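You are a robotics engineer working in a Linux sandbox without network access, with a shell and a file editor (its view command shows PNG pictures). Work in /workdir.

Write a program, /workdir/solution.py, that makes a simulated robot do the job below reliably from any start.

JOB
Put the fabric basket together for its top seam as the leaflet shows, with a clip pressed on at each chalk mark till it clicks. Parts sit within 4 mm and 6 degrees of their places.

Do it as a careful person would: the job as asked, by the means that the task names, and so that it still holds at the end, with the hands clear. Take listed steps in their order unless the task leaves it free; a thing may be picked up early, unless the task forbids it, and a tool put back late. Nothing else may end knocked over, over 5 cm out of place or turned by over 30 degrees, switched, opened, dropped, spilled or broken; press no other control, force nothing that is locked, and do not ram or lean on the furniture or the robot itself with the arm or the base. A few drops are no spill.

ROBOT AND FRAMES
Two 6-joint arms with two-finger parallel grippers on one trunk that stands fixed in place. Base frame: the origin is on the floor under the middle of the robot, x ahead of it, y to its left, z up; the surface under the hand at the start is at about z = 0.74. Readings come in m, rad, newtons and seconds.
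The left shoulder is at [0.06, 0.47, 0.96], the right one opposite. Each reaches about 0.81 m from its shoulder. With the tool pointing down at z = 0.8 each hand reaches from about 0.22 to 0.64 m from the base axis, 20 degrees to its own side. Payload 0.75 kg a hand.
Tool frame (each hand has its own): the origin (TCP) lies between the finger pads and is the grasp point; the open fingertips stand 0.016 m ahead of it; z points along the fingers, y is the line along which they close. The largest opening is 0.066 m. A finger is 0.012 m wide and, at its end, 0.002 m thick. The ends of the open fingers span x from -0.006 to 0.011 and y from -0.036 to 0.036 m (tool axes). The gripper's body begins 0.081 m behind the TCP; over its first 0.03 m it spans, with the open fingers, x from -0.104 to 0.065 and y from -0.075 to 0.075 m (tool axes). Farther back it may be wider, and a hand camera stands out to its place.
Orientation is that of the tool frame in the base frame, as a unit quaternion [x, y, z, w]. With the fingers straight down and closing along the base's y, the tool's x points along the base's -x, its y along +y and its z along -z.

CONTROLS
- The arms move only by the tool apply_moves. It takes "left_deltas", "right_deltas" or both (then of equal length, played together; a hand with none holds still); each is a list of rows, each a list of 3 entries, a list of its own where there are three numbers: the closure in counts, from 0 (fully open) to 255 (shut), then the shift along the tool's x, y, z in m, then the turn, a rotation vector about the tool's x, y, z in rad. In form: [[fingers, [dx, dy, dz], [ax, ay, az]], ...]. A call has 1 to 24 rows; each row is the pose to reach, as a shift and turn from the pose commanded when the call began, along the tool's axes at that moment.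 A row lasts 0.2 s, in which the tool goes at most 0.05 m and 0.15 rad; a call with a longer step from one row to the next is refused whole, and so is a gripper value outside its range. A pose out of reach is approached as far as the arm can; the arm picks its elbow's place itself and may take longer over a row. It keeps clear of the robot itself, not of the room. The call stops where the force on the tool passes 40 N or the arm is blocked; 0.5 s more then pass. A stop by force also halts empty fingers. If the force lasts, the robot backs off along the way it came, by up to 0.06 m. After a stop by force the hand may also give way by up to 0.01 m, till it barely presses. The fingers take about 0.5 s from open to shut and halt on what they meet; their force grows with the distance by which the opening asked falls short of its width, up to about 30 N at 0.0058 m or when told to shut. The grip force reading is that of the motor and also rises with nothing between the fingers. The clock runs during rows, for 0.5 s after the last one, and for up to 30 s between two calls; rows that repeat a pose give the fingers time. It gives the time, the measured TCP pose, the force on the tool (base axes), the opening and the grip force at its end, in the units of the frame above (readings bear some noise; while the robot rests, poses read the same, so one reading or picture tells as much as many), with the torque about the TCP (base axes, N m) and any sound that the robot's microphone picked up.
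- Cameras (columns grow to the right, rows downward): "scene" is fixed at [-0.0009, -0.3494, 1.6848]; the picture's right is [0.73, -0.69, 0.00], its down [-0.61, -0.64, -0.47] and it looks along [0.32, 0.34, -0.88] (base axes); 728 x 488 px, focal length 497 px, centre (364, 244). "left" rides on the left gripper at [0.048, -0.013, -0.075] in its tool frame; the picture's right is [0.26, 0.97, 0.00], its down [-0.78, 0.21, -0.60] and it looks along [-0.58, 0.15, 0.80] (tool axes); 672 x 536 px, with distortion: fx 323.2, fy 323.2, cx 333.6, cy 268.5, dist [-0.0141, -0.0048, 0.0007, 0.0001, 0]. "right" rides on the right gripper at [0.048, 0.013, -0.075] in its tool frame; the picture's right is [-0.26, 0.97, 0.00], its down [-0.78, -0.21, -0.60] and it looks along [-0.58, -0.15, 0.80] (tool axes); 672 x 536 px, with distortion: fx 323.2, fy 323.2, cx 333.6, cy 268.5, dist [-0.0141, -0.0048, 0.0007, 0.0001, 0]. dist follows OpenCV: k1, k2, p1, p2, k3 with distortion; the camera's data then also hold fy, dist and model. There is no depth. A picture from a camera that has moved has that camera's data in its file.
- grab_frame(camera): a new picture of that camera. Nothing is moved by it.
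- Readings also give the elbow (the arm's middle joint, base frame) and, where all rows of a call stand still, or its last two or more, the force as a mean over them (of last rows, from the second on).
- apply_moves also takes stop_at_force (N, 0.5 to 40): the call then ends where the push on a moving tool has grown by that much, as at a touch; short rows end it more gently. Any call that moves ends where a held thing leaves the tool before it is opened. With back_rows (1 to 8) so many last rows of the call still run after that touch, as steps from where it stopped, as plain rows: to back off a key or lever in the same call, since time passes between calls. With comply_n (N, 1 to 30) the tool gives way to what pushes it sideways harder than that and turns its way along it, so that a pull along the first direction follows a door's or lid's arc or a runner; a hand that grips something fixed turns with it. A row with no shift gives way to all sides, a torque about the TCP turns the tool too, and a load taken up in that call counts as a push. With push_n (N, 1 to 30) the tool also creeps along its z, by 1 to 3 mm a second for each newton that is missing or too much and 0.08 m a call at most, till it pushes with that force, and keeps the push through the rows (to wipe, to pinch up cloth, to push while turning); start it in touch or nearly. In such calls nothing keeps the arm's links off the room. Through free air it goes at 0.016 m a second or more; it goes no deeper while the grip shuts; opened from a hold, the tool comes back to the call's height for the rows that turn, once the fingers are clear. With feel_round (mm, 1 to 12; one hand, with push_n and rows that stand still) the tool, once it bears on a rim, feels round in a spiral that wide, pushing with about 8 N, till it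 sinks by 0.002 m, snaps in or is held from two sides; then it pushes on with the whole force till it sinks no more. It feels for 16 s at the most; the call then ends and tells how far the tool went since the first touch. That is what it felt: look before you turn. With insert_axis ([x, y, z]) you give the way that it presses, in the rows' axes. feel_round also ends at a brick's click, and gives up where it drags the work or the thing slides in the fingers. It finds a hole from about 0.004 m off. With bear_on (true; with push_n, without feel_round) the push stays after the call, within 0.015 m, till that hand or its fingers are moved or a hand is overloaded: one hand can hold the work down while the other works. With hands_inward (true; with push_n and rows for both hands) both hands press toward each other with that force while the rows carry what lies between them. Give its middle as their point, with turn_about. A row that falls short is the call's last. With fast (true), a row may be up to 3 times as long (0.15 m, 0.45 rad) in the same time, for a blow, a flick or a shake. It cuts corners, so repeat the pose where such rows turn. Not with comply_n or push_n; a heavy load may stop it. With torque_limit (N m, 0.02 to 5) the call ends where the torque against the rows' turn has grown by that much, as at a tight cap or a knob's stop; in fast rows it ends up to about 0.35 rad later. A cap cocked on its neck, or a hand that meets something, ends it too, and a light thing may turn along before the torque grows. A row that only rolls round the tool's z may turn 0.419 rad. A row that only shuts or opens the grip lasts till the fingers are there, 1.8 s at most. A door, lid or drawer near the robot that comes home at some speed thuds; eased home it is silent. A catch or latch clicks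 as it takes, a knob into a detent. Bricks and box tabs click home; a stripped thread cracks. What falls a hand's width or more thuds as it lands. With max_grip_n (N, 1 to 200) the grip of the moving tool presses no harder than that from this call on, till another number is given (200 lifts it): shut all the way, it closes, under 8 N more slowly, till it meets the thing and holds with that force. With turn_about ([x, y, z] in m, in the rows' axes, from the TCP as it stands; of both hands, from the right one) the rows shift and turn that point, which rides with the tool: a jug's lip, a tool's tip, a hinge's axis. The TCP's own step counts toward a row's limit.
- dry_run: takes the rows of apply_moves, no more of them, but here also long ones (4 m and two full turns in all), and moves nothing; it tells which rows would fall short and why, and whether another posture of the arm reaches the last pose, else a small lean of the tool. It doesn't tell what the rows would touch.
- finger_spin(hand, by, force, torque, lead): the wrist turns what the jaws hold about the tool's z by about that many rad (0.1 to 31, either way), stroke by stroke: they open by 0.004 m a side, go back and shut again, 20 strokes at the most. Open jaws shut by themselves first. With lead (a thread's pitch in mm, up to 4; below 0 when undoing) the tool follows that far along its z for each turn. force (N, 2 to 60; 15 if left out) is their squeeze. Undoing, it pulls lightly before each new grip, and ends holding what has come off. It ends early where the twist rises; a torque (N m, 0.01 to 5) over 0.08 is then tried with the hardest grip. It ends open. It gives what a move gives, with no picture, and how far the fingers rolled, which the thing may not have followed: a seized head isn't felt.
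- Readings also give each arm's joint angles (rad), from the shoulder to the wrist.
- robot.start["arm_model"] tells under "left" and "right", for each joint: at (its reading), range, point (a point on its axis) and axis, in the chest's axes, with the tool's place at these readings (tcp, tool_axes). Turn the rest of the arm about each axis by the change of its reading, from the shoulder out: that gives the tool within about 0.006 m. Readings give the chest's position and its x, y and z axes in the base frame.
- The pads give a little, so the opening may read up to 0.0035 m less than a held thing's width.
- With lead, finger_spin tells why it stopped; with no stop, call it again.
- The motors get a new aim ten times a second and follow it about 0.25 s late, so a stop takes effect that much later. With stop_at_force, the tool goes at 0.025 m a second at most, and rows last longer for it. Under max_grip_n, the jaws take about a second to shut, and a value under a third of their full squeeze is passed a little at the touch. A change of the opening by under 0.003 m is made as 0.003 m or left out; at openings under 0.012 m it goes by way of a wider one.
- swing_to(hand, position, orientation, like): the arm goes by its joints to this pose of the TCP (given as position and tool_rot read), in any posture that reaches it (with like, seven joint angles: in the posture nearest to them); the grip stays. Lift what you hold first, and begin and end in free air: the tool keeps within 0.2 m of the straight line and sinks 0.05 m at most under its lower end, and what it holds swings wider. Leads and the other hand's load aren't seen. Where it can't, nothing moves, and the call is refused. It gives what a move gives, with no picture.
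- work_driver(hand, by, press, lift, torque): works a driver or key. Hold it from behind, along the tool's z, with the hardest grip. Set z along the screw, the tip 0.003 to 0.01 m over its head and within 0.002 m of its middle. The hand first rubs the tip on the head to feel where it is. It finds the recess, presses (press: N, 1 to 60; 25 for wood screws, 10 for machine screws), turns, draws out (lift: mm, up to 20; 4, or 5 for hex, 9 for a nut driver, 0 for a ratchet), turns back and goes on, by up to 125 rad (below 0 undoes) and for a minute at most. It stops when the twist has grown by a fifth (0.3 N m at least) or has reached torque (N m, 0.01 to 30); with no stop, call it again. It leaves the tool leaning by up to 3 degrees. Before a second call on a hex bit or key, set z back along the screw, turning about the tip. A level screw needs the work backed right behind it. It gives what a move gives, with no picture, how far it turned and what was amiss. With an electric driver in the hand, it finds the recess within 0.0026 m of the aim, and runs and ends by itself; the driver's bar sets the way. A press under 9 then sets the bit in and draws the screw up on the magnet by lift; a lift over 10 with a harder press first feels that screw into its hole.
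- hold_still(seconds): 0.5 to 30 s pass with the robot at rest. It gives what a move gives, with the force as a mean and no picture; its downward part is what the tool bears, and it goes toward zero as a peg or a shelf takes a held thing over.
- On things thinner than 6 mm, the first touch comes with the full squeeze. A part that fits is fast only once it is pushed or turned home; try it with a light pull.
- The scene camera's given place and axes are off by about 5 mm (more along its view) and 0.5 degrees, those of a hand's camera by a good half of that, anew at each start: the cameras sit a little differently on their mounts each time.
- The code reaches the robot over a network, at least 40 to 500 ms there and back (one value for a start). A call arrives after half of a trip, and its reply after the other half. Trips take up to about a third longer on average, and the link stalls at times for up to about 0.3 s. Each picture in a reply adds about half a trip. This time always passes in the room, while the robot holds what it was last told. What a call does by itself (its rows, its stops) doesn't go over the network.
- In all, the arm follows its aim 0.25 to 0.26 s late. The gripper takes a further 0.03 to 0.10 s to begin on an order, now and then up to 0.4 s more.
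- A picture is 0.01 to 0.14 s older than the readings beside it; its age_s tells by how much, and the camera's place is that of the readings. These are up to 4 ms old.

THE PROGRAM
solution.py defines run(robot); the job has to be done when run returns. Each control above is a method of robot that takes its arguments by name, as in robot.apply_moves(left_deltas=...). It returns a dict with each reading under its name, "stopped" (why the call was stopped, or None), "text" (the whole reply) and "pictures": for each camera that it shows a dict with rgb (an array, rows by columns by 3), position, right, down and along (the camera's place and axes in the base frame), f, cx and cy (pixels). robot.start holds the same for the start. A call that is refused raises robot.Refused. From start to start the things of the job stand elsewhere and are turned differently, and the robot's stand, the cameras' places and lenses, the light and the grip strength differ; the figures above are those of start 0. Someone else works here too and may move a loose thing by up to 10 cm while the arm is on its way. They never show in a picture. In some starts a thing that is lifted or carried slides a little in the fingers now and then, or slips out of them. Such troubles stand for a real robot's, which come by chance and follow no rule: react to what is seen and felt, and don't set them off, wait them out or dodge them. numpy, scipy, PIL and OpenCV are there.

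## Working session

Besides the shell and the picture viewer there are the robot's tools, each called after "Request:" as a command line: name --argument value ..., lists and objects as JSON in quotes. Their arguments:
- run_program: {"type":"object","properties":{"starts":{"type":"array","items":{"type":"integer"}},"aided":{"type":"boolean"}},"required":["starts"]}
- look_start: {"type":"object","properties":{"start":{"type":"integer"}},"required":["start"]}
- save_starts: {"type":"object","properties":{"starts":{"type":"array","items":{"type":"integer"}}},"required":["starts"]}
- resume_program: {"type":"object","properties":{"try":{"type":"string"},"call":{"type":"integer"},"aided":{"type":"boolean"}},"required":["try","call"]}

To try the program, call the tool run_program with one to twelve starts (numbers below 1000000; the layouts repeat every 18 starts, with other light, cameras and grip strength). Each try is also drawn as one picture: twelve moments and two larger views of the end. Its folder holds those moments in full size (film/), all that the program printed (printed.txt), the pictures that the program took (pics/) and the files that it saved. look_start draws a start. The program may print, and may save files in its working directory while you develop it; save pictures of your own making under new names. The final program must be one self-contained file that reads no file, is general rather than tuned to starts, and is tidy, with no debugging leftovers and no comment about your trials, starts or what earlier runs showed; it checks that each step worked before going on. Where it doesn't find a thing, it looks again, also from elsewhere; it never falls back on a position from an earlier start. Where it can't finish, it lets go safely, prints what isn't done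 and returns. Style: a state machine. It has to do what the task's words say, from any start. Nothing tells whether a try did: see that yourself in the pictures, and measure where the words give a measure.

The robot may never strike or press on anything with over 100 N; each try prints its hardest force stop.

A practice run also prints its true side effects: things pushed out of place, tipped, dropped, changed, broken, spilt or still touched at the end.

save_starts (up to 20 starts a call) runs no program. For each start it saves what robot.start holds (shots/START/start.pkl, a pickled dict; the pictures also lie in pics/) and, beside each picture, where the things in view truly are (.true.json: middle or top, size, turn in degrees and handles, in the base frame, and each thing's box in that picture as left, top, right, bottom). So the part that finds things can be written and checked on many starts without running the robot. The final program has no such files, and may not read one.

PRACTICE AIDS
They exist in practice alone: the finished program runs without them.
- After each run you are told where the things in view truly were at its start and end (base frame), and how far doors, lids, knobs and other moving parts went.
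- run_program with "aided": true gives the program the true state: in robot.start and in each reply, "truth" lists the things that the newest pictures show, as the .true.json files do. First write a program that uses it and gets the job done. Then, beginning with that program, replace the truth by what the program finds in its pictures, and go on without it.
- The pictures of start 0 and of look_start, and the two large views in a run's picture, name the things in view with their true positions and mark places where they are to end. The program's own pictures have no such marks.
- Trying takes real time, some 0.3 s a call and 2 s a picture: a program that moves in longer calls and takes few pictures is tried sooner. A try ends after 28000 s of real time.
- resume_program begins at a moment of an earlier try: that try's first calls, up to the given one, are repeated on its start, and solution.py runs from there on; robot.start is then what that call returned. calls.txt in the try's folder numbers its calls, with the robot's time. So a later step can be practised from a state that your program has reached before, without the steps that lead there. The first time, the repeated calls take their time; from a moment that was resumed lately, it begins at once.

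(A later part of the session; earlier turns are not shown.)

```bash
cd /workdir && cat src/g_job.py | sed -n 1,420p
```

```text
# ---------------------------------------------------------------- the job

PARKED = {'left': Pose([0.26, 0.42, 1.02], DOWN), 'right': Pose([0.28, -0.40, 1.02], DOWN)}
STRETCHED = 0.38  # rad; with the elbow straighter than this, a straight move may bend it the wrong way
SHEET_PLAY = (0.002, 0.0004, 0.025, 0.008)
SHEET_TILT = 0.096
CLIP_VIEWS = ((-0.05, -0.2), (-0.07, 0.13), (-0.07, -0.05), (-0.18, -0.1), (-0.17, 0.2), (-0.17, -0.3),
              (0.0, 0.28), (0.06, -0.05), (0.05, -0.3))


class Part:
    """A big thing that is searched by its colours: its model, outer size, level and the least share of a good fit."""

    def __init__(self, name, model, colours, size, level, need):
        self.name, self.model, self.colours, self.size, self.level, self.need = name, model, colours, size, level, need


REDS = ['deep red', 'sunlit red']
SHELL_PART = Part('shell', SHELL, REDS, (0.19, 0.14, 0.1), TABLE, 0.72)
LINED_PART = Part('shell', LINED, ['stripes'], (0.19, 0.14, 0.1), TABLE, 0.6)
BASKET_PART = Part('shell', BASKET, REDS, (0.19, 0.14, 0.1), TABLE, 0.6)
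LINING_PART = Part('lining', LINING, ['stripes'], (0.18, 0.13, 0.096), MAT, 0.72)
PAD_PART = Part('pad', PAD, REDS, (0.167, 0.117, 0.004), MAT, 0.75)
RACK_PART = Part('rack', RACK, ['felt'], (0.28, 0.28, 0.008), TABLE, 0.58)


def pinch(point, yaw, tilt):
    """A tool pose on an upright wall that runs along yaw; the camera is ahead and the fingers lean ahead by tilt."""
    return Pose(point, rz(yaw) @ ry(-tilt) @ rz(np.pi) @ DOWN)


def wall_grips(half_x, half_y, z, tilts, ways=(90, -90), from_corner=1.0):
    """Grips on a box's walls, in their middle or at some distance from the corner ahead."""
    walls = zip(rad([0, 180, 90, 270]), (half_x, half_x, half_y, half_y), (half_y, half_y, half_x, half_x))
    return [pinch(rz(a) @ [r, np.sign(b) * max(0, half - from_corner), z], a + b, rad(t))
            for (a, r, half), t, b in product(walls, tilts, rad(ways))]


def upright(pose, level=None):
    return flat(*pose.p[:2], pose.p[2] if level is None else level, pose.yaw)


class Insert:
    """The lining or the pad: its grips, its level at home, and the shell before and after it went in.

    tops are points on it to push on; slack is how far too high they may seem.
    """

    def __init__(self, part, grips, home, before, after, tops, slack):
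        self.name, self.part, self.grips, self.home = part.name, part, grips, home
        self.before, self.after, self.tops, self.slack = before, after, np.array(tops), slack


class Sheet:
    """A stiffener or handle: where it waits in the rack, and its wall and final level in the basket."""

    def __init__(self, name, model, length, height, slot, along, wall, level):
        self.name, self.model, self.length, self.height = name, model, length, height
        self.wall, self.level = wall, level
        self.in_rack = flat(slot / 1000, along, 0.008, np.pi / 2)
        self.home = wall.shifted(0, 0, level)
        self.corner = Pose([length / 2, 0, 0])

    def grip(self, tilt, extra=0.0):
        """A grip from which the camera sees the leading corner; with extra, it lies farther back for more reach."""
        lead = 0.036 + (0.0018 + extra) * tilt * (self.height + 0.085) / 0.177
        along = max(self.length / 2 - lead, -0.022 if self.model is HANDLE else 0.02 - self.length / 2)
        return pinch([along, 0, self.height - 0.003 - 10 * along ** 2 * (self.model is HANDLE)], 0, rad(tilt))


def inserts():
    lining_grips = wall_grips(0.0873, 0.0623, 0.088, (0, 12, -12, 24, -24, 35), (-90,), 0.033)
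    tab_grips = [pinch([0, 0, 0.03], a, rad(t)) for t in (0, 10, -10, 20, -20, 28, -28) for a in (0, np.pi)]
    ways = np.array([[1, 0, 0], [-1, 0, 0], [0, 1, 0], [0, -1, 0]])
    lining_tops, pad_tops = ways * [0.087, 0.062, 0] + 0.096 * UP, ways * [0.045, 0.025, 0] + 0.004 * UP
    return [Insert(LINING_PART, lining_grips, 0.004, SHELL_PART, LINED_PART, lining_tops, 0.0035),
            Insert(PAD_PART, tab_grips, 0.007, LINED_PART, BASKET_PART, pad_tops, 0.006)]


def sheets():
    sides = [flat(0, s * 0.06525, 0) for s in (1, -1)]
    ends = [flat(s * 0.09025, 0, 0, np.pi / 2) for s in (1, -1)]
    return ([Sheet('long stiffener', LONG_CARD, 0.154, 0.092, x, 0.062, w, 0.004) for x, w in zip(SLOTS[1:], sides)]
            + [Sheet('short stiffener', SHORT_CARD, 0.104, 0.058, x, -0.09, w, 0.004) for x, w in zip(SLOTS[1:], ends)]
            + [Sheet('handle', HANDLE, 0.104, 0.104, SLOTS[0], y, w, 0.062) for y, w in zip((-0.072, 0.072), ends)])


class Scene:
    """What is known of the things on the table, and what is still to be done."""

    def __init__(self):
        self.place = {'shell': flat(0.45, 0.05, TABLE), 'lining': flat(0.5, 0.38, MAT),
                      'pad': flat(0.38, 0.38, MAT), 'rack': flat(0.44, -0.23, TABLE)}
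        self.inserts, self.sheets = inserts(), sheets()
        self.seats = [flat(x / 1000, s * 0.0655, RIM - 0.019) for s in (-1, 1) for x in MARKS]
        self.fitted, self.spots, self.arms = [], [], []
        self.surveyed = self.on_bench = False

    @property
    def basket(self):
        return self.inserts[0].before if self.inserts else BASKET_PART

    def fittings(self, basket):
        return [(model, basket * pose) for model, pose in self.fitted]

    def waiting(self):
        return [(sheet.model, self.place['rack'] * sheet.in_rack) for sheet in self.sheets]

    def obstacles(self, arm, but=None):
        """The things that an arm has to keep clear of, without its load and the clip at the spot `but`."""
        rack, basket = self.place['rack'], self.place['shell']
        things = [(RACK, rack), (MAT_BULK, flat(0.45, 0.38, TABLE)), PLATE]
        if arm.load not in (None, CLIP):
            things.append((STREWN_BULK, rack))
        things += [(HAND_BULK, other.now) for other in self.arms if other is not arm]
        things += self.waiting()[arm.load in (LONG_CARD, SHORT_CARD, HANDLE):]
        things += [(SPOT_BULK, flat(*p[:2], TABLE)) for p in self.spots if p is not but]
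        if not self.surveyed:
            return things + [(MAT_BULK, flat(0.45, y, TABLE + 0.01)) for y in (-0.3, 0.05)]
        if arm.load is not BASKET:
            bulks = {HANDLE: HANDLE_BULK, CLIP: CLIP_BULK}
            things += [(BASKET_BULK, basket)] + [(bulks[m], pose) for m, pose in self.fittings(basket) if m in bulks]
        return things + [(SIDE_WALL, flat(*rack.p))]

    def undone(self):
        return [x.name for x in self.inserts + self.sheets] + ['clip'] * len(self.seats)


class Job:
    """The states of the job are the methods that return the name of the next state."""

    def __init__(self, robot):
        self.scene = Scene()
        self.left, self.right = self.scene.arms = [Arm(robot, side, self.scene) for side in ('left', 'right')]
        self.place = self.scene.place
        self.source = self.target = self.bench = self.planned = self.hold = self.failed = None
        self.setbacks = self.effort = 0
        self.astray, self.skew, self.tried = False, Pose(), []

    # ------------------------------------------------------------ finding and grasping

    def locate(self, arm, part, distance=0.25, swing=0, slant=25, hidden=0.0):
        """Fits a standing part where it was last seen; else searches around, also from other sides.

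        hidden: the share of its outline that something else may cover.
        """
        guess = upright(self.place[part.name], part.level)
        spread = (0.01, 0.01, 0.004, 0.015, 0.015, 0.06) if arm.calibrated else (0.02, 0.02, 0.015, 0.05, 0.05, 0.1)
        aim, far = guess.p, distance

        def fit_from(pose):
            others = self.scene.fittings(pose) if part is BASKET_PART else []
            others += [(a.load, a.now * a.held) for a in self.scene.arms if a.load]
            return fit_outline(shot, part.model, pose, spread, (25, 12, 5), others)

        for attempt in range(8):
            shot = arm.look_at(aim * [1, 1, 0] + [0, 0, part.level + part.size[2] / 2], far, swing, slant)
            fit = fit_from(guess)
            for colour in part.colours:
                if fit.share >= part.need and fit.count > 90:
                    break
                boxes = search_box(shot, colour, part.size, part.level, aim)
                starts = [p * flat(0, 0, 0, a) for p in boxes for a in (0, -0.15, 0.15)]
                period = np.pi / 2 if part is RACK_PART else np.pi
                starts = [flat(*p.p, guess.yaw + wrap(p.yaw - guess.yaw, period)) for p in starts]
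                fit = max([fit] + [fit_from(p) for p in starts], key=lambda f: f.share * (f.count > 90))
            log('  locate', part.name, attempt, f'{fit.share:.2f}', fit.count, pp(fit.pose))  #D
            draw(shot, [fit], part.name)  #D
            if fit.share >= part.need * (1 - hidden) and fit.count > 90:
                guess, self.place[part.name] = upright(fit.pose, part.level), upright(fit.pose)
                if far == distance and np.linalg.norm((guess.p - aim)[:2]) < 0.04:
                    return shot, fit.pose
                aim, far = guess.p, distance
            else:
                swing += (50, -100)[attempt % 2]
                aim, far = guess.p + 0.08 * (attempt > 1) * rz(2.1 * attempt)[0], 0.38
        raise Setback(f'the {part.name} is not found')

    def calibrate(self, arm, part, views):
        """Learns the arm's joint offsets from several views of one part."""
        name = len(arm.sightings)
        for distance, swing, slant in views:
            before = self.place[part.name]
            shot, pose = self.locate(arm, part, distance, swing, slant)
            if pose.apart(before)[0] > (0.012 if arm.calibrated else 0.035):
                name = len(arm.sightings)
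            pose = arm.learn(shot, pose, part.level, part.size[2], name)
            self.place[part.name] = upright(pose, part.level)
            log('  learn', pp(pose), np.degrees(arm.offset))  #D

    def grasp(self, arm, model, pose, hold, thickness, rise=0.03, within=0.0008, over=0.002):
        """Centres the open hand on a part by strokes that rise so high, closes it gently and checks the opening."""
        if rise:
            arm.arrive(pose * hold, (0, 0, 0), within, np.diag([0.5, 1, 0.45]) @ (pose * hold).R.T, rise, 4)
        self.source = arm.goal
        arm.close_on(thickness)
        held = arm.now.inv() * pose
        arm.load, arm.held = model, held.shifted(0, -held(hold.p)[1], 0)
        log('  grasp', pv(hold), pv(held * hold), arm.gap)  #D
        if not max(0.0006, thickness - 0.0035) < arm.gap < thickness + over:
            arm.fingers(0.033 + over)
            raise Setback('the grip has missed')

    def pick_up(self, arm, part, pose, hold, thickness):
        """Goes over a big part, looks whether it still stands there and lifts it."""
        arm.fingers(0.036)
        arm.travel(arm.raised(pose * hold, (pose * hold).p[2] + 0.055))
        shot = arm.look()
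        fit = fit_outline(shot, part.model, pose, (0.003, 0.003, 0.002, 0.008, 0.008, 0.02), (12, 5), pivot=hold.p)
        log('  before', f'{fit.share:.2f}', fit.count, pv(pose.inv() * fit.pose))  #D
        draw(shot, [fit], 'before')  #D
        if fit.share < 0.66:
            raise Setback(f'the {part.name} is no longer there')
        pose = upright(fit.pose)
        self.grasp(arm, part.model, pose.shifted(fit.pose(hold.p) - pose(hold.p)), hold, thickness)
        arm.rise(0.03)

    def see_held(self, arm, shot, play, need=0.0):
        """Refits the held part, and tells by how much it has swung in the fingers.

        play: how far it may have slid along and across the pads, turned between them and leant against them.
        need: a fit under this share is passed over; without it, the part has to be plain to see.
        """
        others = [(self.scene.basket.model, self.place['shell'])] * (arm.load is not BASKET)

        def fit_with(wider, swing, reaches):
            spread = np.array([wider * play[0], play[1], wider * play[0], play[3], wider * play[2], play[3]])
            axes = arm.held.R.T ** 2
            return fit_outline(shot, arm.load, arm.now * Pose([0, 0, 0], ry(swing)) * arm.held,
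                               np.r_[axes @ spread[:3], axes @ spread[3:]], reaches, others, pivot=arm.held.inv().p)

        fit = fit_with(1, 0, (14, 6))
        if fit.share < 0.72:
            wide = max((fit_with(3, a, (30, 12, 5)) for a in np.arange(-4, 5) * 0.09), key=lambda f: f.merit(0.5))
            fit = wide if wide.share > 0.75 and wide.merit(0.5) > fit.merit(0.5) + 10 else fit
        log('  in hand', f'{fit.share:.2f}', fit.count, pv((arm.now * arm.held).inv() * fit.pose))  #D
        draw(shot, [fit, Fit(self.place['shell'])], 'held')  #D
        if fit.share < need:
            return 0.0
        if fit.share < 0.62:
            raise Setback('the part does not hang in the hand as it should')
        swing = fit.pose.apart(arm.now * arm.held)[1]
        arm.held = arm.now.inv() * fit.pose
        return swing

    def basket_in(self, shot, arm):
        """Refits the basket in a picture from close above it."""
        model, before = self.scene.basket.model, upright(self.place['shell'], TABLE)
        others = self.scene.fittings(before) + ([(arm.load, arm.now * arm.held)] if arm.load else [])
        fit = max((fit_outline(shot, model, before, (far, far, 0.002, 0.008, 0.008, 5 * far), reaches, others)
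                   for far, reaches in ((0.0015, (4,)), (0.004, (10, 5)), (0.01, (26, 12, 5)))), key=Fit.merit)
        log('  basket', f'{fit.share:.2f}', fit.count, pv(before.inv() * fit.pose))  #D
        draw(shot, [fit], 'basket')  #D
        if fit.share < 0.4 or fit.count < 15:
            raise Astray('the basket is not where it was')
        self.place['shell'] = fit.pose
        return fit

    def let_sink(self, arm):
        """Lets go of a part that slides home by itself, and feels that it has left the fingers."""
        load, held = arm.load, arm.held
        arm.fingers(AJAR)
        arm.fingers(0)
        if arm.gap > 0.0006:
            arm.load, arm.held = load, held
            raise Blocked('it does not sink in')
        arm.fingers(AJAR)

    def withdraw(self, arm):
        arm.rise(0.05, 0.015)
        arm.fingers(OPEN)

    def park(self, arm):
        """A stretched arm is swung; if it stays stretched, its aim is called back before it is swung again."""
        if arm.q[2] < STRETCHED:
            arm.swing(PARKED[arm.side])
        if arm.q[2] < STRETCHED:
            arm.swing(arm.now)
            arm.swing(PARKED[arm.side])
        if arm.goal.apart(PARKED[arm.side])[0] > 0.02:
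            arm.travel(PARKED[arm.side])

    def next_step(self):
        scene, self.setbacks, self.effort, self.failed, self.tried = self.scene, 0, 0, None, []
        if scene.inserts:
            return 'take_insert'
        if not scene.on_bench:
            return 'find_clips'
        return 'take_sheet' if scene.sheets else 'take_clip' if scene.seats else 'finish'

    # ------------------------------------------------------------ states: lining and pad

    def survey(self):
        """Each arm learns its offsets; skew is what then remains between the right arm's view and the left one's."""
        self.park(self.left)
        self.calibrate(self.right, RACK_PART, ((0.33, -30, 25), (0.3, 50, 30), (0.3, -90, 25), (0.26, -10, 45)))
        by_right = upright(self.locate(self.right, SHELL_PART, 0.3)[1], TABLE)
        self.park(self.right)
        self.calibrate(self.left, SHELL_PART, ((0.3, 0, 30), (0.27, 60, 25), (0.27, -50, 25), (0.24, 20, 45)))
        if (np.array(self.place['shell'].apart(by_right)) < [0.055, 0.1]).all():
            self.skew = self.place['shell'] * by_right.inv()
        self.scene.surveyed = True
        return self.next_step()

    def take_insert(self):
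        arm, insert, shell = self.left, self.scene.inserts[0], self.place['shell']
        self.park(self.right)
        arm.fingers(OPEN)
        pose = upright(self.locate(arm, insert.part, 0.24)[1])

        def merit(option):
            start, end = pose * option[0], shell * option[1] * option[0]
            room = arm.leeway(start, start.shifted(0, 0, 0.06), end, end.shifted(0, 0, 0.125))
            return min(room, 0.2) - 0.003 * slope(start) + abs(option[0].p[1]) - 10 * (room < 0)

        hold, self.target = max(((h, f) for h in insert.grips for f in FLIPS), key=merit)
        self.pick_up(arm, insert.part, pose, hold, 0.0025 if insert.part is LINING_PART else 0.004)
        return 'put_insert'

    def lowest(self, tool, heights):
        """The first of some heights at which the fingers, shut or ajar, stay clear of the basket's walls."""
        walls = [(SHELL_BULK, self.place['shell'])]
        clear = (z for z in heights if all(clearance(tool(z), gap, walls) > 0.003 for gap in (0.003, AJAR)))
        return next(clear, heights[-1])

    def over_shell(self, height, corner=np.zeros(3), inset=0.0, lean=0.0):
        """The tool pose for the held insert; a corner of it may be set in from the walls, with the rest leaning up."""
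        sx, sy, _ = np.sign(corner)
        leaning = turn([-0.14 * sy * lean, 0.1 * sx * lean, 0])
        part = Pose(corner + [-sx * inset, -sy * inset, height], leaning) * Pose(-corner)
        return self.place['shell'] * self.target * part * self.left.held.inv()

    def see_mouth(self, shot):
        """Refits the shell under the held lining, starting from places at which more of its rim would show."""
        before, lining = upright(self.place['shell'], TABLE), [(LINING, self.left.now * self.left.held)]
        outward = np.sign(before.inv()(shot.camera.p)) * [1, 1, 0]
        spread = (0.008, 0.008, 0.002, 0.008, 0.008, 0.03)
        fit = max((fit_outline(shot, MOUTH, before * Pose(far * outward), spread, reaches, lining, before)
                   for far, reaches in ((0, (5,)), (0.004, (12, 5)), (0.008, (30, 12, 5)))), key=Fit.merit)
        log('  mouth', f'{fit.share:.2f}', fit.count, pv(before.inv() * fit.pose))  #D
        draw(shot, [fit], 'basket')  #D
        if fit.share < 0.75 or fit.count < 12:
            raise Astray('the shell is not where it was')
        self.place['shell'] = fit.pose

    def put_insert(self):
        """Lines the part up over the shell, by the hand's camera."""
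        arm, lining = self.left, self.scene.inserts[0].part is LINING_PART
        aside = (self.place['shell'] * self.target).R @ (np.sign((arm.held.inv() * arm.mount).p) * [-0.012, -0.012, 0])
        arm.travel(self.over_shell(0.125).shifted(aside * lining), 0.025)
        shot = arm.look()
        self.see_held(arm, shot, (0.002, 0.0006, 0.02, 0.015))
        if lining:
            self.see_mouth(shot)
        for _ in range(4):
            arm.arrive(self.over_shell(0.109), arm.held.p)
            shot = arm.look()
            if lining:
                self.see_held(arm, shot, (0.001, 0.0004, 0.01, 0.01), 0.75)
                self.see_mouth(shot)
            else:
                self.basket_in(shot, arm)
            miss = (self.place['shell'] * self.target).inv() * arm.now * arm.held
            log('   miss', pv(miss), (self.place['shell'] * self.target).R @ miss.p * 1000)  #D
            tell('shell', 'lining', 'pad')  #D
            if np.abs(miss.p[:2]).max() < (0.0015 if lining else 0.0025) and miss.apart(Pose())[1] < 0.014:
                break
        return 'lower_lining' if lining else 'lower_pad'

    def lower_lining(self):
        """Once it is in the shell's mouth, the lining is held loosely, so that it can't jam."""
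        arm = self.left
        arm.sink(self.over_shell(0.087))
        arm.sink(self.over_shell(0.072), step=0.003)
        arm.squeeze(2)
        height = self.lowest(self.over_shell, np.arange(0.006, 0.1, 0.001))
        with suppress(Blocked):
            arm.sink(self.over_shell(height), step=0.005, stop_at_force=14)
        arm.fingers(AJAR)
        self.withdraw(arm)
        return 'check_insert'

    def lower_pad(self):
        """The pad goes in by one corner, which slides up to the walls; then it is set level and lowered."""
        arm = self.left
        corner = max((np.array([x, y, 0]) for x, y in product((-0.0835, 0.0835), (-0.0585, 0.0585))),
                     key=lambda c: arm.leeway(self.over_shell(0.106, c, 0.004, 1)))
        arm.sink(self.over_shell(0.107, corner, 0.004, 1), self.over_shell(0.091, corner, 0.004, 1), step=0.003)
        arm.sink(self.over_shell(0.09, corner, -0.0045, 1), self.over_shell(0.087, corner, -0.0045),
                 self.over_shell(0.077), step=0.003)
        if self.see_held(arm, arm.look(), (0.002, 0.0006, 0.02, 0.015), 0.75) > rad(4):
            raise Blocked('the pad has caught on the rim')
        height = self.lowest(self.over_shell, np.arange(0.009, 0.1, 0.001))
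        with suppress(Blocked):
            arm.sink(self.over_shell(height), step=0.005, stop_at_force=14)
        arm.fingers(AJAR)
        arm.line(arm.raised(arm.goal, TABLE + 0.15), step=0.015)
        arm.fingers(OPEN)
        return 'check_insert'

    def tamp(self, pose, home, points):
        """Pushes the highest of some points on a part down to its place at home, with the nearer hand's fingers."""
        point = max(points, key=lambda p: pose(p)[2] - home(p)[2])
        lift = max(pose(point)[2], TABLE + RIM) - home(point)[2] + 0.02
        arm, other = sorted(self.scene.arms, key=lambda a: np.linalg.norm(home(point) - SHOULDER[a.side]))
        view = Pose() if arm is self.left or self.scene.on_bench else self.skew.inv()
        obstacles = [(SHELL_BULK, view * self.place['shell']), (SIDE_WALL, flat(*self.place['rack'].p))]
        tools = [view * pinch(home(point), home.yaw + rad(a), rad(t)) * Pose(-FINGERTIP)
                 for t in (0, 15, -15, 30, -30) for a in (45, 135, 225, 315)]
        tool = max(tools, key=lambda t: min(arm.leeway(t, t.shifted(0, 0, lift)) / 50,
                                            clearance(t, 0, obstacles) + 0.004, 0.002))
        self.park(other)
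        arm.fingers(0)
        arm.travel(arm.raised(tool, tool.p[2] + lift))
        with suppress(Blocked):
            arm.line(tool, step=0.004, stop_at_force=12)
        log('      tamp', arm.side, round(slope(tool)), (arm.now.p - tool.p) * 1000, arm.force)  #D
        arm.line(arm.raised(arm.goal, max(arm.goal.p[2] + 0.03, TABLE + 0.15)), step=0.015)
```

```bash
cd /workdir && cat src/g_job.py | sed -n 420,740p
```

```text
        arm.line(arm.raised(arm.goal, max(arm.goal.p[2] + 0.03, TABLE + 0.15)), step=0.015)
        arm.fingers(OPEN)

    def check_insert(self):
        arm, insert = self.left, self.scene.inserts[0]
        self.park(self.right)
        shot, shell = self.locate(arm, insert.after, 0.24, 40 * (self.setbacks % 3), 15, 0.4)
        home = shell.shifted(0, 0, insert.home)
        starts = [(0, 0.03, (10, 5))] + [(z, 0.1, (24, 10, 5)) for z in np.arange(0.01, 0.1, 0.015)]
        fit = max((fit_outline(shot, insert.part.model, home.shifted(0, 0, z), (0.002, 0.002, 0.005, lean, lean, 0.02),
                               reaches, [(insert.before.model, shell)]) for z, lean, reaches in starts), key=Fit.merit)
        log('  check', f'{fit.share:.2f}', fit.count, pv(home.inv() * fit.pose))  #D
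        draw(shot, [fit], 'check')  #D
        tell('shell', 'lining', 'pad')  #D
        if fit.share < 0.6:
            raise Setback(f'the {insert.name} is not seen in the shell')
        if (fit.pose(insert.tops) - home(insert.tops))[:, 2].max() > insert.slack + 0.001 * self.setbacks:
            self.tamp(fit.pose, home, insert.tops)
            raise Setback(f'the {insert.name} sat too high')
        self.scene.inserts.pop(0)
        return self.next_step()

    # ------------------------------------------------------------ states: the basket goes beside the rack

    def choose_bench(self):
        """Picks a place beside the rack from which all sheets are in reach.

        Clips that lie there are moved first, and so are those that a jolt might throw off the rack's front edge.
        """
        rack = self.place['rack']
        xs = np.arange(max(0.42, rack.p[0] - 0.07), 0.515, 0.005)
        benches = [flat(x, rack.p[1] - 0.262, TABLE) for x in xs]

        def in_way(bench):
            return [p for p in self.scene.spots if (np.abs(bench.inv()(p)[:2]) < [0.17, 0.097]).all()]

        def serves(bench):
            return all(self.sheet_plans(sheet, rack * sheet.in_rack, bench, 0.02) for sheet in self.scene.sheets)

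        liked = sorted(benches, key=lambda b: len(in_way(b)) + abs(b.p[0] - 0.45))
        self.bench = next(filter(serves, liked), benches[0])
        brink = [p for p in self.scene.spots if (np.abs(rack.inv()(p)[:2] + [0.143, 0]) < [0.007, 0.145]).all()]
        blocking = in_way(self.bench) + brink * (self.setbacks == 0 and self.effort < 20)
        log('  bench', pp(self.bench), np.array(blocking) * 1000)  #D
        self.scene.spots.sort(key=lambda p: not any(p is b for b in blocking))
        return 'take_clip' if blocking else 'take_basket'

    def take_basket(self):
        arm = self.right
        arm.fingers(OPEN)
        basket = upright(self.locate(arm, BASKET_PART, 0.25, slant=40)[1])
        wall = [(SIDE_WALL, flat(*self.place['rack'].p))]

        def merit(option):
            start, end = basket * option[0], self.bench * option[1] * option[0]
            room = arm.leeway(start, start.shifted(0, 0, 0.06), end, end.shifted(0, 0, 0.135))
            return min(room, 0.2) - 0.003 * slope(start) - 10 * (room < 0 or clearance(end, 0.04, wall) < 0.01)

        grips = wall_grips(0.0905, 0.0655, 0.09, (0, 12, -12, 20, -20, 28, -28, 35, -35, 42, -42))
        hold, self.target = max(((h, f) for h in grips for f in FLIPS), key=merit)
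        self.pick_up(arm, BASKET_PART, basket, hold, 0.009)
        return 'put_basket'

    def put_basket(self):
        arm, target = self.right, self.bench * self.target
        arm.travel(target.shifted(0, 0, 0.03) * arm.held.inv(), 0.025)
        self.see_held(arm, arm.look(), (0.003, 0.002, 0.05, 0.008), 0.9)
        with suppress(Blocked):
            arm.line(target.shifted(0, 0, -0.002) * arm.held.inv(), step=0.003, stop_at_force=14)
        log('      down', ((arm.now * arm.held).p - target.p) * 1000, arm.force)  #D
        if not arm.holding or (arm.now * arm.held).p[2] > TABLE + 0.015:
            raise Blocked('the basket is not set down')
        arm.fingers(0.036)
        self.withdraw(arm)
        self.place['shell'] = upright(target, TABLE) * (HALF_TURN if target.R[0, 0] < 0 else Pose())
        self.scene.on_bench = True
        self.calibrate(arm, BASKET_PART, ((0.24, 0, 25), (0.22, 80, 25), (0.22, -80, 25)))
        return self.next_step()

    # ------------------------------------------------------------ states: stiffeners and handles

    def sheet_plans(self, sheet, pose, basket, leeway):
        """The grips that are in reach, each with the sheet's way round in the rack and in the wall; best first."""
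        arm, options = self.right, []
        obstacles = [(SIDE_WALL, flat(*self.place['rack'].p))]
        for tilt, extra in product((0, 10, 20, 28, 35), (0, 0.0008)):
            hold = sheet.grip(tilt, extra)
            for start, wall in product((pose, pose * HALF_TURN), (sheet.wall, sheet.wall * HALF_TURN)):
                end = basket * wall * Pose([0, 0, RIM]) * hold
                room = arm.leeway(start * hold, (start * hold).shifted(0, 0, 0.035), end.shifted(0, 0, 0.03),
                                  end.shifted(0, 0, max(0.02 - sheet.height, sheet.level - RIM)))
                if room > leeway and clearance(end, AJAR, obstacles) > 0:
                    options.append((min(room, 0.18) - (0.003 + extra) * tilt, start, hold, wall))
        return [option[1:] for option in sorted(options, key=lambda option: -option[0])]

    def take_sheet(self):
        arm, sheet = self.right, self.scene.sheets[0]
        arm.fingers(OPEN)
        if self.setbacks:
            self.locate(arm, RACK_PART, 0.3)
        middle = (self.place['rack'] * sheet.in_rack)([0, 0, 0.6 * sheet.height])
        shot = arm.look_at(middle, 0.23, 20 * (self.setbacks % 3), 35)
        rack = fit_outline(shot, RACK, self.place['rack'], (0.004, 0.004, 0.002, 0.006, 0.006, 0.02), (12, 5),
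                           self.scene.waiting())
        log('  rack', f'{rack.share:.2f}', rack.count, pv(self.place['rack'].inv() * rack.pose))  #D
        self.place['rack'] = upright(rack.pose, TABLE)
        slot = rack.pose * sheet.in_rack
        fit = fit_outline(shot, sheet.model, slot, (0.006, 0.001, 0.001, 0.03, 0.005, 0.006), (16, 6),
                          self.scene.waiting()[1:] + [(RACK, rack.pose)], pivot=(0, 0, 0.01))
        log('  sheet', f'{fit.share:.2f}', fit.count, pv(slot.inv() * fit.pose))  #D
        draw(shot, [rack, fit], 'sheet')  #D
        if rack.share < 0.45 or fit.share < 0.45:
            raise Setback(f'the {sheet.name} is not in its slot')
        pose = upright(slot * Pose(slot.inv()(fit.pose([0, 0, 0.01])) * [1, 0.5, 0]))
        plans = self.sheet_plans(sheet, pose, self.place['shell'], -0.04)
        if not plans:
            raise Blocked(f'the {sheet.name} is out of reach')
        pose, hold, self.target = plans[0]
        arm.fingers(0.03)
        arm.travel(arm.raised(pose * hold, (pose * hold).p[2] + 0.04))
        return self.lift_sheet(pose, hold, 0.03)

    def lift_sheet(self, pose, hold, rise):
        """Grips the sheet, which the pads turn into their plane, and lifts it."""
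        arm = self.right
        self.grasp(arm, self.scene.sheets[0].model, pose, hold, 0.002, rise)
        got = arm.held.inv()
        arm.held = Pose(got.p * [1, 0, 1], ry(turn_of(got.R @ hold.R.T)[1]) @ hold.R).inv()
        arm.rise(0.035, 0.006)
        log('      lifted', (arm.now.p - arm.goal.p) * 1000, arm.force)  #D
        return 'put_sheet'

    def regrip_sheet(self):
        """A long stiffener that is held aslant is stood on the pad, and the parted fingers slide to a plain grip."""
        arm, hold = self.right, self.scene.sheets[0].grip(0)
        stand = self.place['shell'] * self.target.shifted(0.013 * UP - 0.6 * self.target.p)
        arm.line(stand.shifted(0, 0, RIM) * arm.held.inv())
        with suppress(Blocked):
            arm.line(stand * arm.held.inv(), step=0.005, stop_at_force=14)
        log('      down', ((arm.now * arm.held).p - stand.p) * 1000, arm.force)  #D
        if not arm.holding or (arm.now * arm.held).p[2] > stand.p[2] + 0.008:
            raise Blocked('the stiffener does not stand on the pad')
        pose = upright(arm.now * arm.held, stand.p[2] - 0.001)
        arm.fingers(0.012)
        arm.line(pose * hold, step=0.006)
        return self.lift_sheet(pose, hold, 0)

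    def see_gap(self, shot):
        """Refits the basket to the part of its rim where the held sheet's leading corner goes."""
        arm, sheet = self.right, self.scene.sheets[0]
        spot = self.target([sheet.length / 2 - 0.0006 * slope(arm.held), 0, RIM])
        fit = match_rim(shot, self.place['shell'], spot, [(arm.load, arm.now * arm.held)])
        log('  gap', f'{fit.share:.2f}', fit.count, self.target.R.T @ (self.place['shell'].inv() * fit.pose).p * 1000)  #D
        draw(shot, [Fit(arm.now * arm.held), fit], 'over')  #D
        if fit.share > 0.6 and fit.count > 12:
            self.place['shell'] = fit.pose

    def over_gap(self, ahead, height, out=0.0, tilt=SHEET_TILT, sway=0.0):
        """The tool pose that has the held sheet's leading corner at a place over its gap, and its far end tilted up.

        It is tilted further if the arm can't reach otherwise.
        """
        arm, sheet = self.right, self.scene.sheets[0]
        out += (0, 0, 0.0008, -0.0008)[self.setbacks % 4]
        corner = self.place['shell'] * self.target * flat(sheet.length / 2 + ahead, out, RIM + height, sway)
        tools = (corner * Pose(R=ry(tilt + more)) * sheet.corner.inv() * arm.held.inv()
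                 for more in np.arange(0, 0.25, 0.01))
        return max(tools, key=lambda tool: min(arm.leeway(tool), -0.035))

    def off_gap(self):
        """How far the held sheet's leading corner lies to the side of where it should."""
        arm, corner = self.right, (self.right.held * self.scene.sheets[0].corner).p
        off = (self.over_gap(0, 0)(corner) - arm.now(corner)) @ (self.place['shell'] * self.target).R
        log('   miss', off * 1000)  #D
        return abs(off[1])

    def put_sheet(self):
        """Lines the tilted sheet's leading corner up over its gap."""
        arm, sheet = self.right, self.scene.sheets[0]

        def arrive(*where):
            across = np.diag([0.3, 1, 0.3]) @ (self.place['shell'] * self.target).R.T
            arm.arrive(self.over_gap(*where), (arm.held * sheet.corner).p, 0.0004, across, 0.018, 4)
            return arm.look()

        arm.travel(self.over_gap(-0.003, 0.02, 0.04 * np.sign(self.target.inv().p[1])), 0.03)
        shot = arm.look()
        self.basket_in(shot, arm)
        self.see_held(arm, shot, SHEET_PLAY)
        if sheet.model is LONG_CARD and slope(arm.held) > 25:
            return 'regrip_sheet'
        shot = arrive(-0.003, 0.007, 0.011)
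        self.see_held(arm, shot, SHEET_PLAY, 0.92)
        self.see_gap(shot)
        for _ in range(3):
            self.see_gap(arrive(-0.003, 0.003))
            if self.off_gap() < 0.0006:
                break
        return 'lower_sheet'

    def thread(self, ahead, sway):
        """Lowers the sheet by small steps till its far end is in the gap too; tells whether it has met nothing."""
        arm, sheet = self.right, self.scene.sheets[0]
        arm.line(self.over_gap(ahead, -0.005, sway=sway), step=0.0015)
        for depth in SHEET_TILT * sheet.length + np.array([0.001, 0.004, 0.007, 0.01]):
            arm.line(self.over_gap(ahead, -depth, sway=sway), step=0.0015)
            log('      step', ahead, sway, (arm.now.p - arm.goal.p) * 1000, arm.force)  #D
            if arm.now.p[2] - arm.goal.p[2] > 0.0012 and arm.force[2] > 5.8:
                return False
        return True

    def lower_sheet(self):
        """The sheet goes in by its leading corner and slides up to the rib there.

        If its far end then meets the rim, it is tried a little to either side. At last it is set level.
        """
        arm, sheet = self.right, self.scene.sheets[0]
        arm.sink(arm.goal.shifted(0, 0, -0.008), step=0.0015)
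        threaded = self.thread(0.002, 0) or any(self.thread(0.003, sway) for sway in (0.02, -0.02, 0.04, -0.04))
        shot = arm.look()
        self.see_gap(shot)
        need = 0.75 if sheet.model is HANDLE else 0
        if not threaded or self.see_held(arm, shot, SHEET_PLAY, need) > rad(2) or self.off_gap() > 0.003:
            raise Blocked(f'the {sheet.name} has missed its gap')
        depth = self.lowest(lambda d: self.over_gap(0, -d, tilt=0), np.arange(RIM - sheet.level - 0.002, 0, -0.001))
        with suppress(Blocked):
            arm.sink(self.over_gap(0, -0.012 - SHEET_TILT * sheet.length, tilt=0), self.over_gap(0, -depth, tilt=0),
                     step=0.004, stop_at_force=14)
        if sheet.model is not HANDLE:
            self.let_sink(arm)
        arm.fingers(AJAR)
        self.withdraw(arm)
        return 'check_sheet'

    def check_sheet(self):
        arm, sheet = self.right, self.scene.sheets[0]
        if sheet.model is HANDLE:
            basket = self.place['shell']
            home = basket * sheet.home
            shot = arm.look_at(home([0, 0, 0.05]), 0.22, 0, 45)
            basket = self.basket_in(shot, arm).pose
            home = basket * sheet.home
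            spread = (0.002, 0.0005, 0.004, 0.03, 0.05, 0.005)
            fit = max((fit_outline(shot, HANDLE, home.shifted(0, 0, z), spread, (14, 6), [(BASKET, basket)],
                                   pivot=(0, 0, 0.03)) for z in (0, 0.009, 0.018)), key=Fit.merit)
            log('  check', f'{fit.share:.2f}', fit.count, pv(home.inv() * fit.pose))  #D
            draw(shot, [fit], 'check')  #D
            if fit.share < 0.55:
                raise Setback('the handle is not seen in its place')
            tops = np.array([[-0.02, 0, 0.1], [0.02, 0, 0.1]])
            if (fit.pose(tops) - home(tops))[:, 2].max() > 0.0055 + 0.0005 * self.setbacks:
                self.tamp(fit.pose, home, tops)
                raise Setback('the handle sat too high')
        else: draw(arm.look(), [], 'after')  #D
        tell('stiff', 'handle', 'shell')  #D
        self.scene.fitted.append((sheet.model, sheet.home))
        self.scene.sheets.pop(0)
        self.scene.spots.clear()
        return self.next_step()

    # ------------------------------------------------------------ states: clips

    def see_clips(self, point, distance, swing):
        """Looks at a part of the table and notes the loose clips there."""
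        scene, shot = self.scene, self.right.look_at(point, distance, swing, 15, [PLATE])
        fast = [pose(CLIP_MIDDLE) for model, pose in scene.fittings(self.place['shell']) if model is CLIP]
        for spot in green_spots(shot):
            x, y, _ = self.place['rack'].inv()(spot)
            on_rim = any(np.linalg.norm(np.cross(p - shot.camera.p, unit(spot - shot.camera.p))) < 0.022 for p in fast)
            known = any(np.linalg.norm(spot - p) <= 0.018 for p in scene.spots)
            in_view = shot.sample(shot.free, shot.project(spot[None]))[0]
            if -0.25 < x < 0.17 and -0.43 < y < 0.4 and in_view and not on_rim and not known:
                scene.spots.append(spot)
        log('  spots', np.round(np.array(scene.spots).reshape(-1, 3)[:, :2] * 1000).tolist())  #D
        draw(shot, [], 'spots')  #D

    def find_clips(self):
        scene, rack = self.scene, self.place['rack']
        self.park(self.left)
        self.right.fingers(OPEN)
        self.locate(self.right, RACK_PART, 0.3)
        scene.spots.clear()
        for x, y in CLIP_VIEWS:
            self.see_clips(rack([x, y, 0.02]), 0.28, 40 * (self.setbacks % 3))
        if not scene.spots and scene.on_bench:
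            raise Setback('no loose clip is found')
        scene.spots.sort(key=lambda p: np.linalg.norm(p - self.place['shell'].p))
        return 'take_clip' if scene.on_bench else 'choose_bench'

    def way_to(self, tool, obstacles, spare=0.0):
        """The pose, set off or leant aside if need be, in which the fingers can close on a clip; none without room."""
        if abs(tool.R[2, 1]) > 0.2 or slope(tool) > 56 or self.right.leeway(tool, tool.shifted(0, 0, 0.03)) < 0.03:
            return None
        ways = (tool * Pose(FINGERTIP + [0, y, 0], rx(lean)) * Pose(-FINGERTIP)
                for lean in (0, 0.2, -0.2)[:3 if spare < 0 else 1] for y in (0, 0.003, -0.003))
        return next((w for w in ways if clearance(w, AJAR, obstacles) > spare and self.right.leeway(w) > 0), None)

    def seat_for(self, hold, obstacles, spare):
        """The next seat, the way round that suits a grip best; none for a grip that can't press the clip on."""
        if abs(hold.R[1, 1]) < 0.9 or slope(hold) > 28 or not self.scene.on_bench:
            return None
        seats = [self.scene.seats[0] * flip for flip in FLIPS]
        tools = [self.place['shell'] * seat * hold for seat in seats]
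        merits = [min(self.right.leeway(tool, tool.shifted(0, 0, 0.045)) / 10, clearance(tool, AJAR, obstacles) - spare)
                  for tool in tools]
        return seats[np.argmax(merits)] if max(merits) > 0 else None

    def free_places(self, near):
        """Places on the table and the rack where a clip can be put down, the best first."""
        rack, basket = self.place['rack'], self.place['shell']
        table = product(np.arange(-0.15, 0.06, 0.025), (0.19, 0.22, 0.25, -0.185, -0.22, -0.26, -0.3), [0])
        lanes = [(x, y, z) for x, z in ((-0.18, 0), (-0.078, 0.008), (-0.02, 0.008))
                 for y in np.arange(-0.1, 0.13, 0.02)]

        def free(p):
            return (all(np.linalg.norm((p - q)[:2]) > 0.04 for q in self.scene.spots if q is not near)
                    and all((np.abs(b.inv()(p)[:2]) > [0.18, 0.11]).any() for b in (basket, self.bench)))

        def cost(p):
            return np.linalg.norm((p - near)[:2]) + 20 * (p[2] - TABLE) + 3 * max(0, rack.p[0] - 0.12 - p[0])
```

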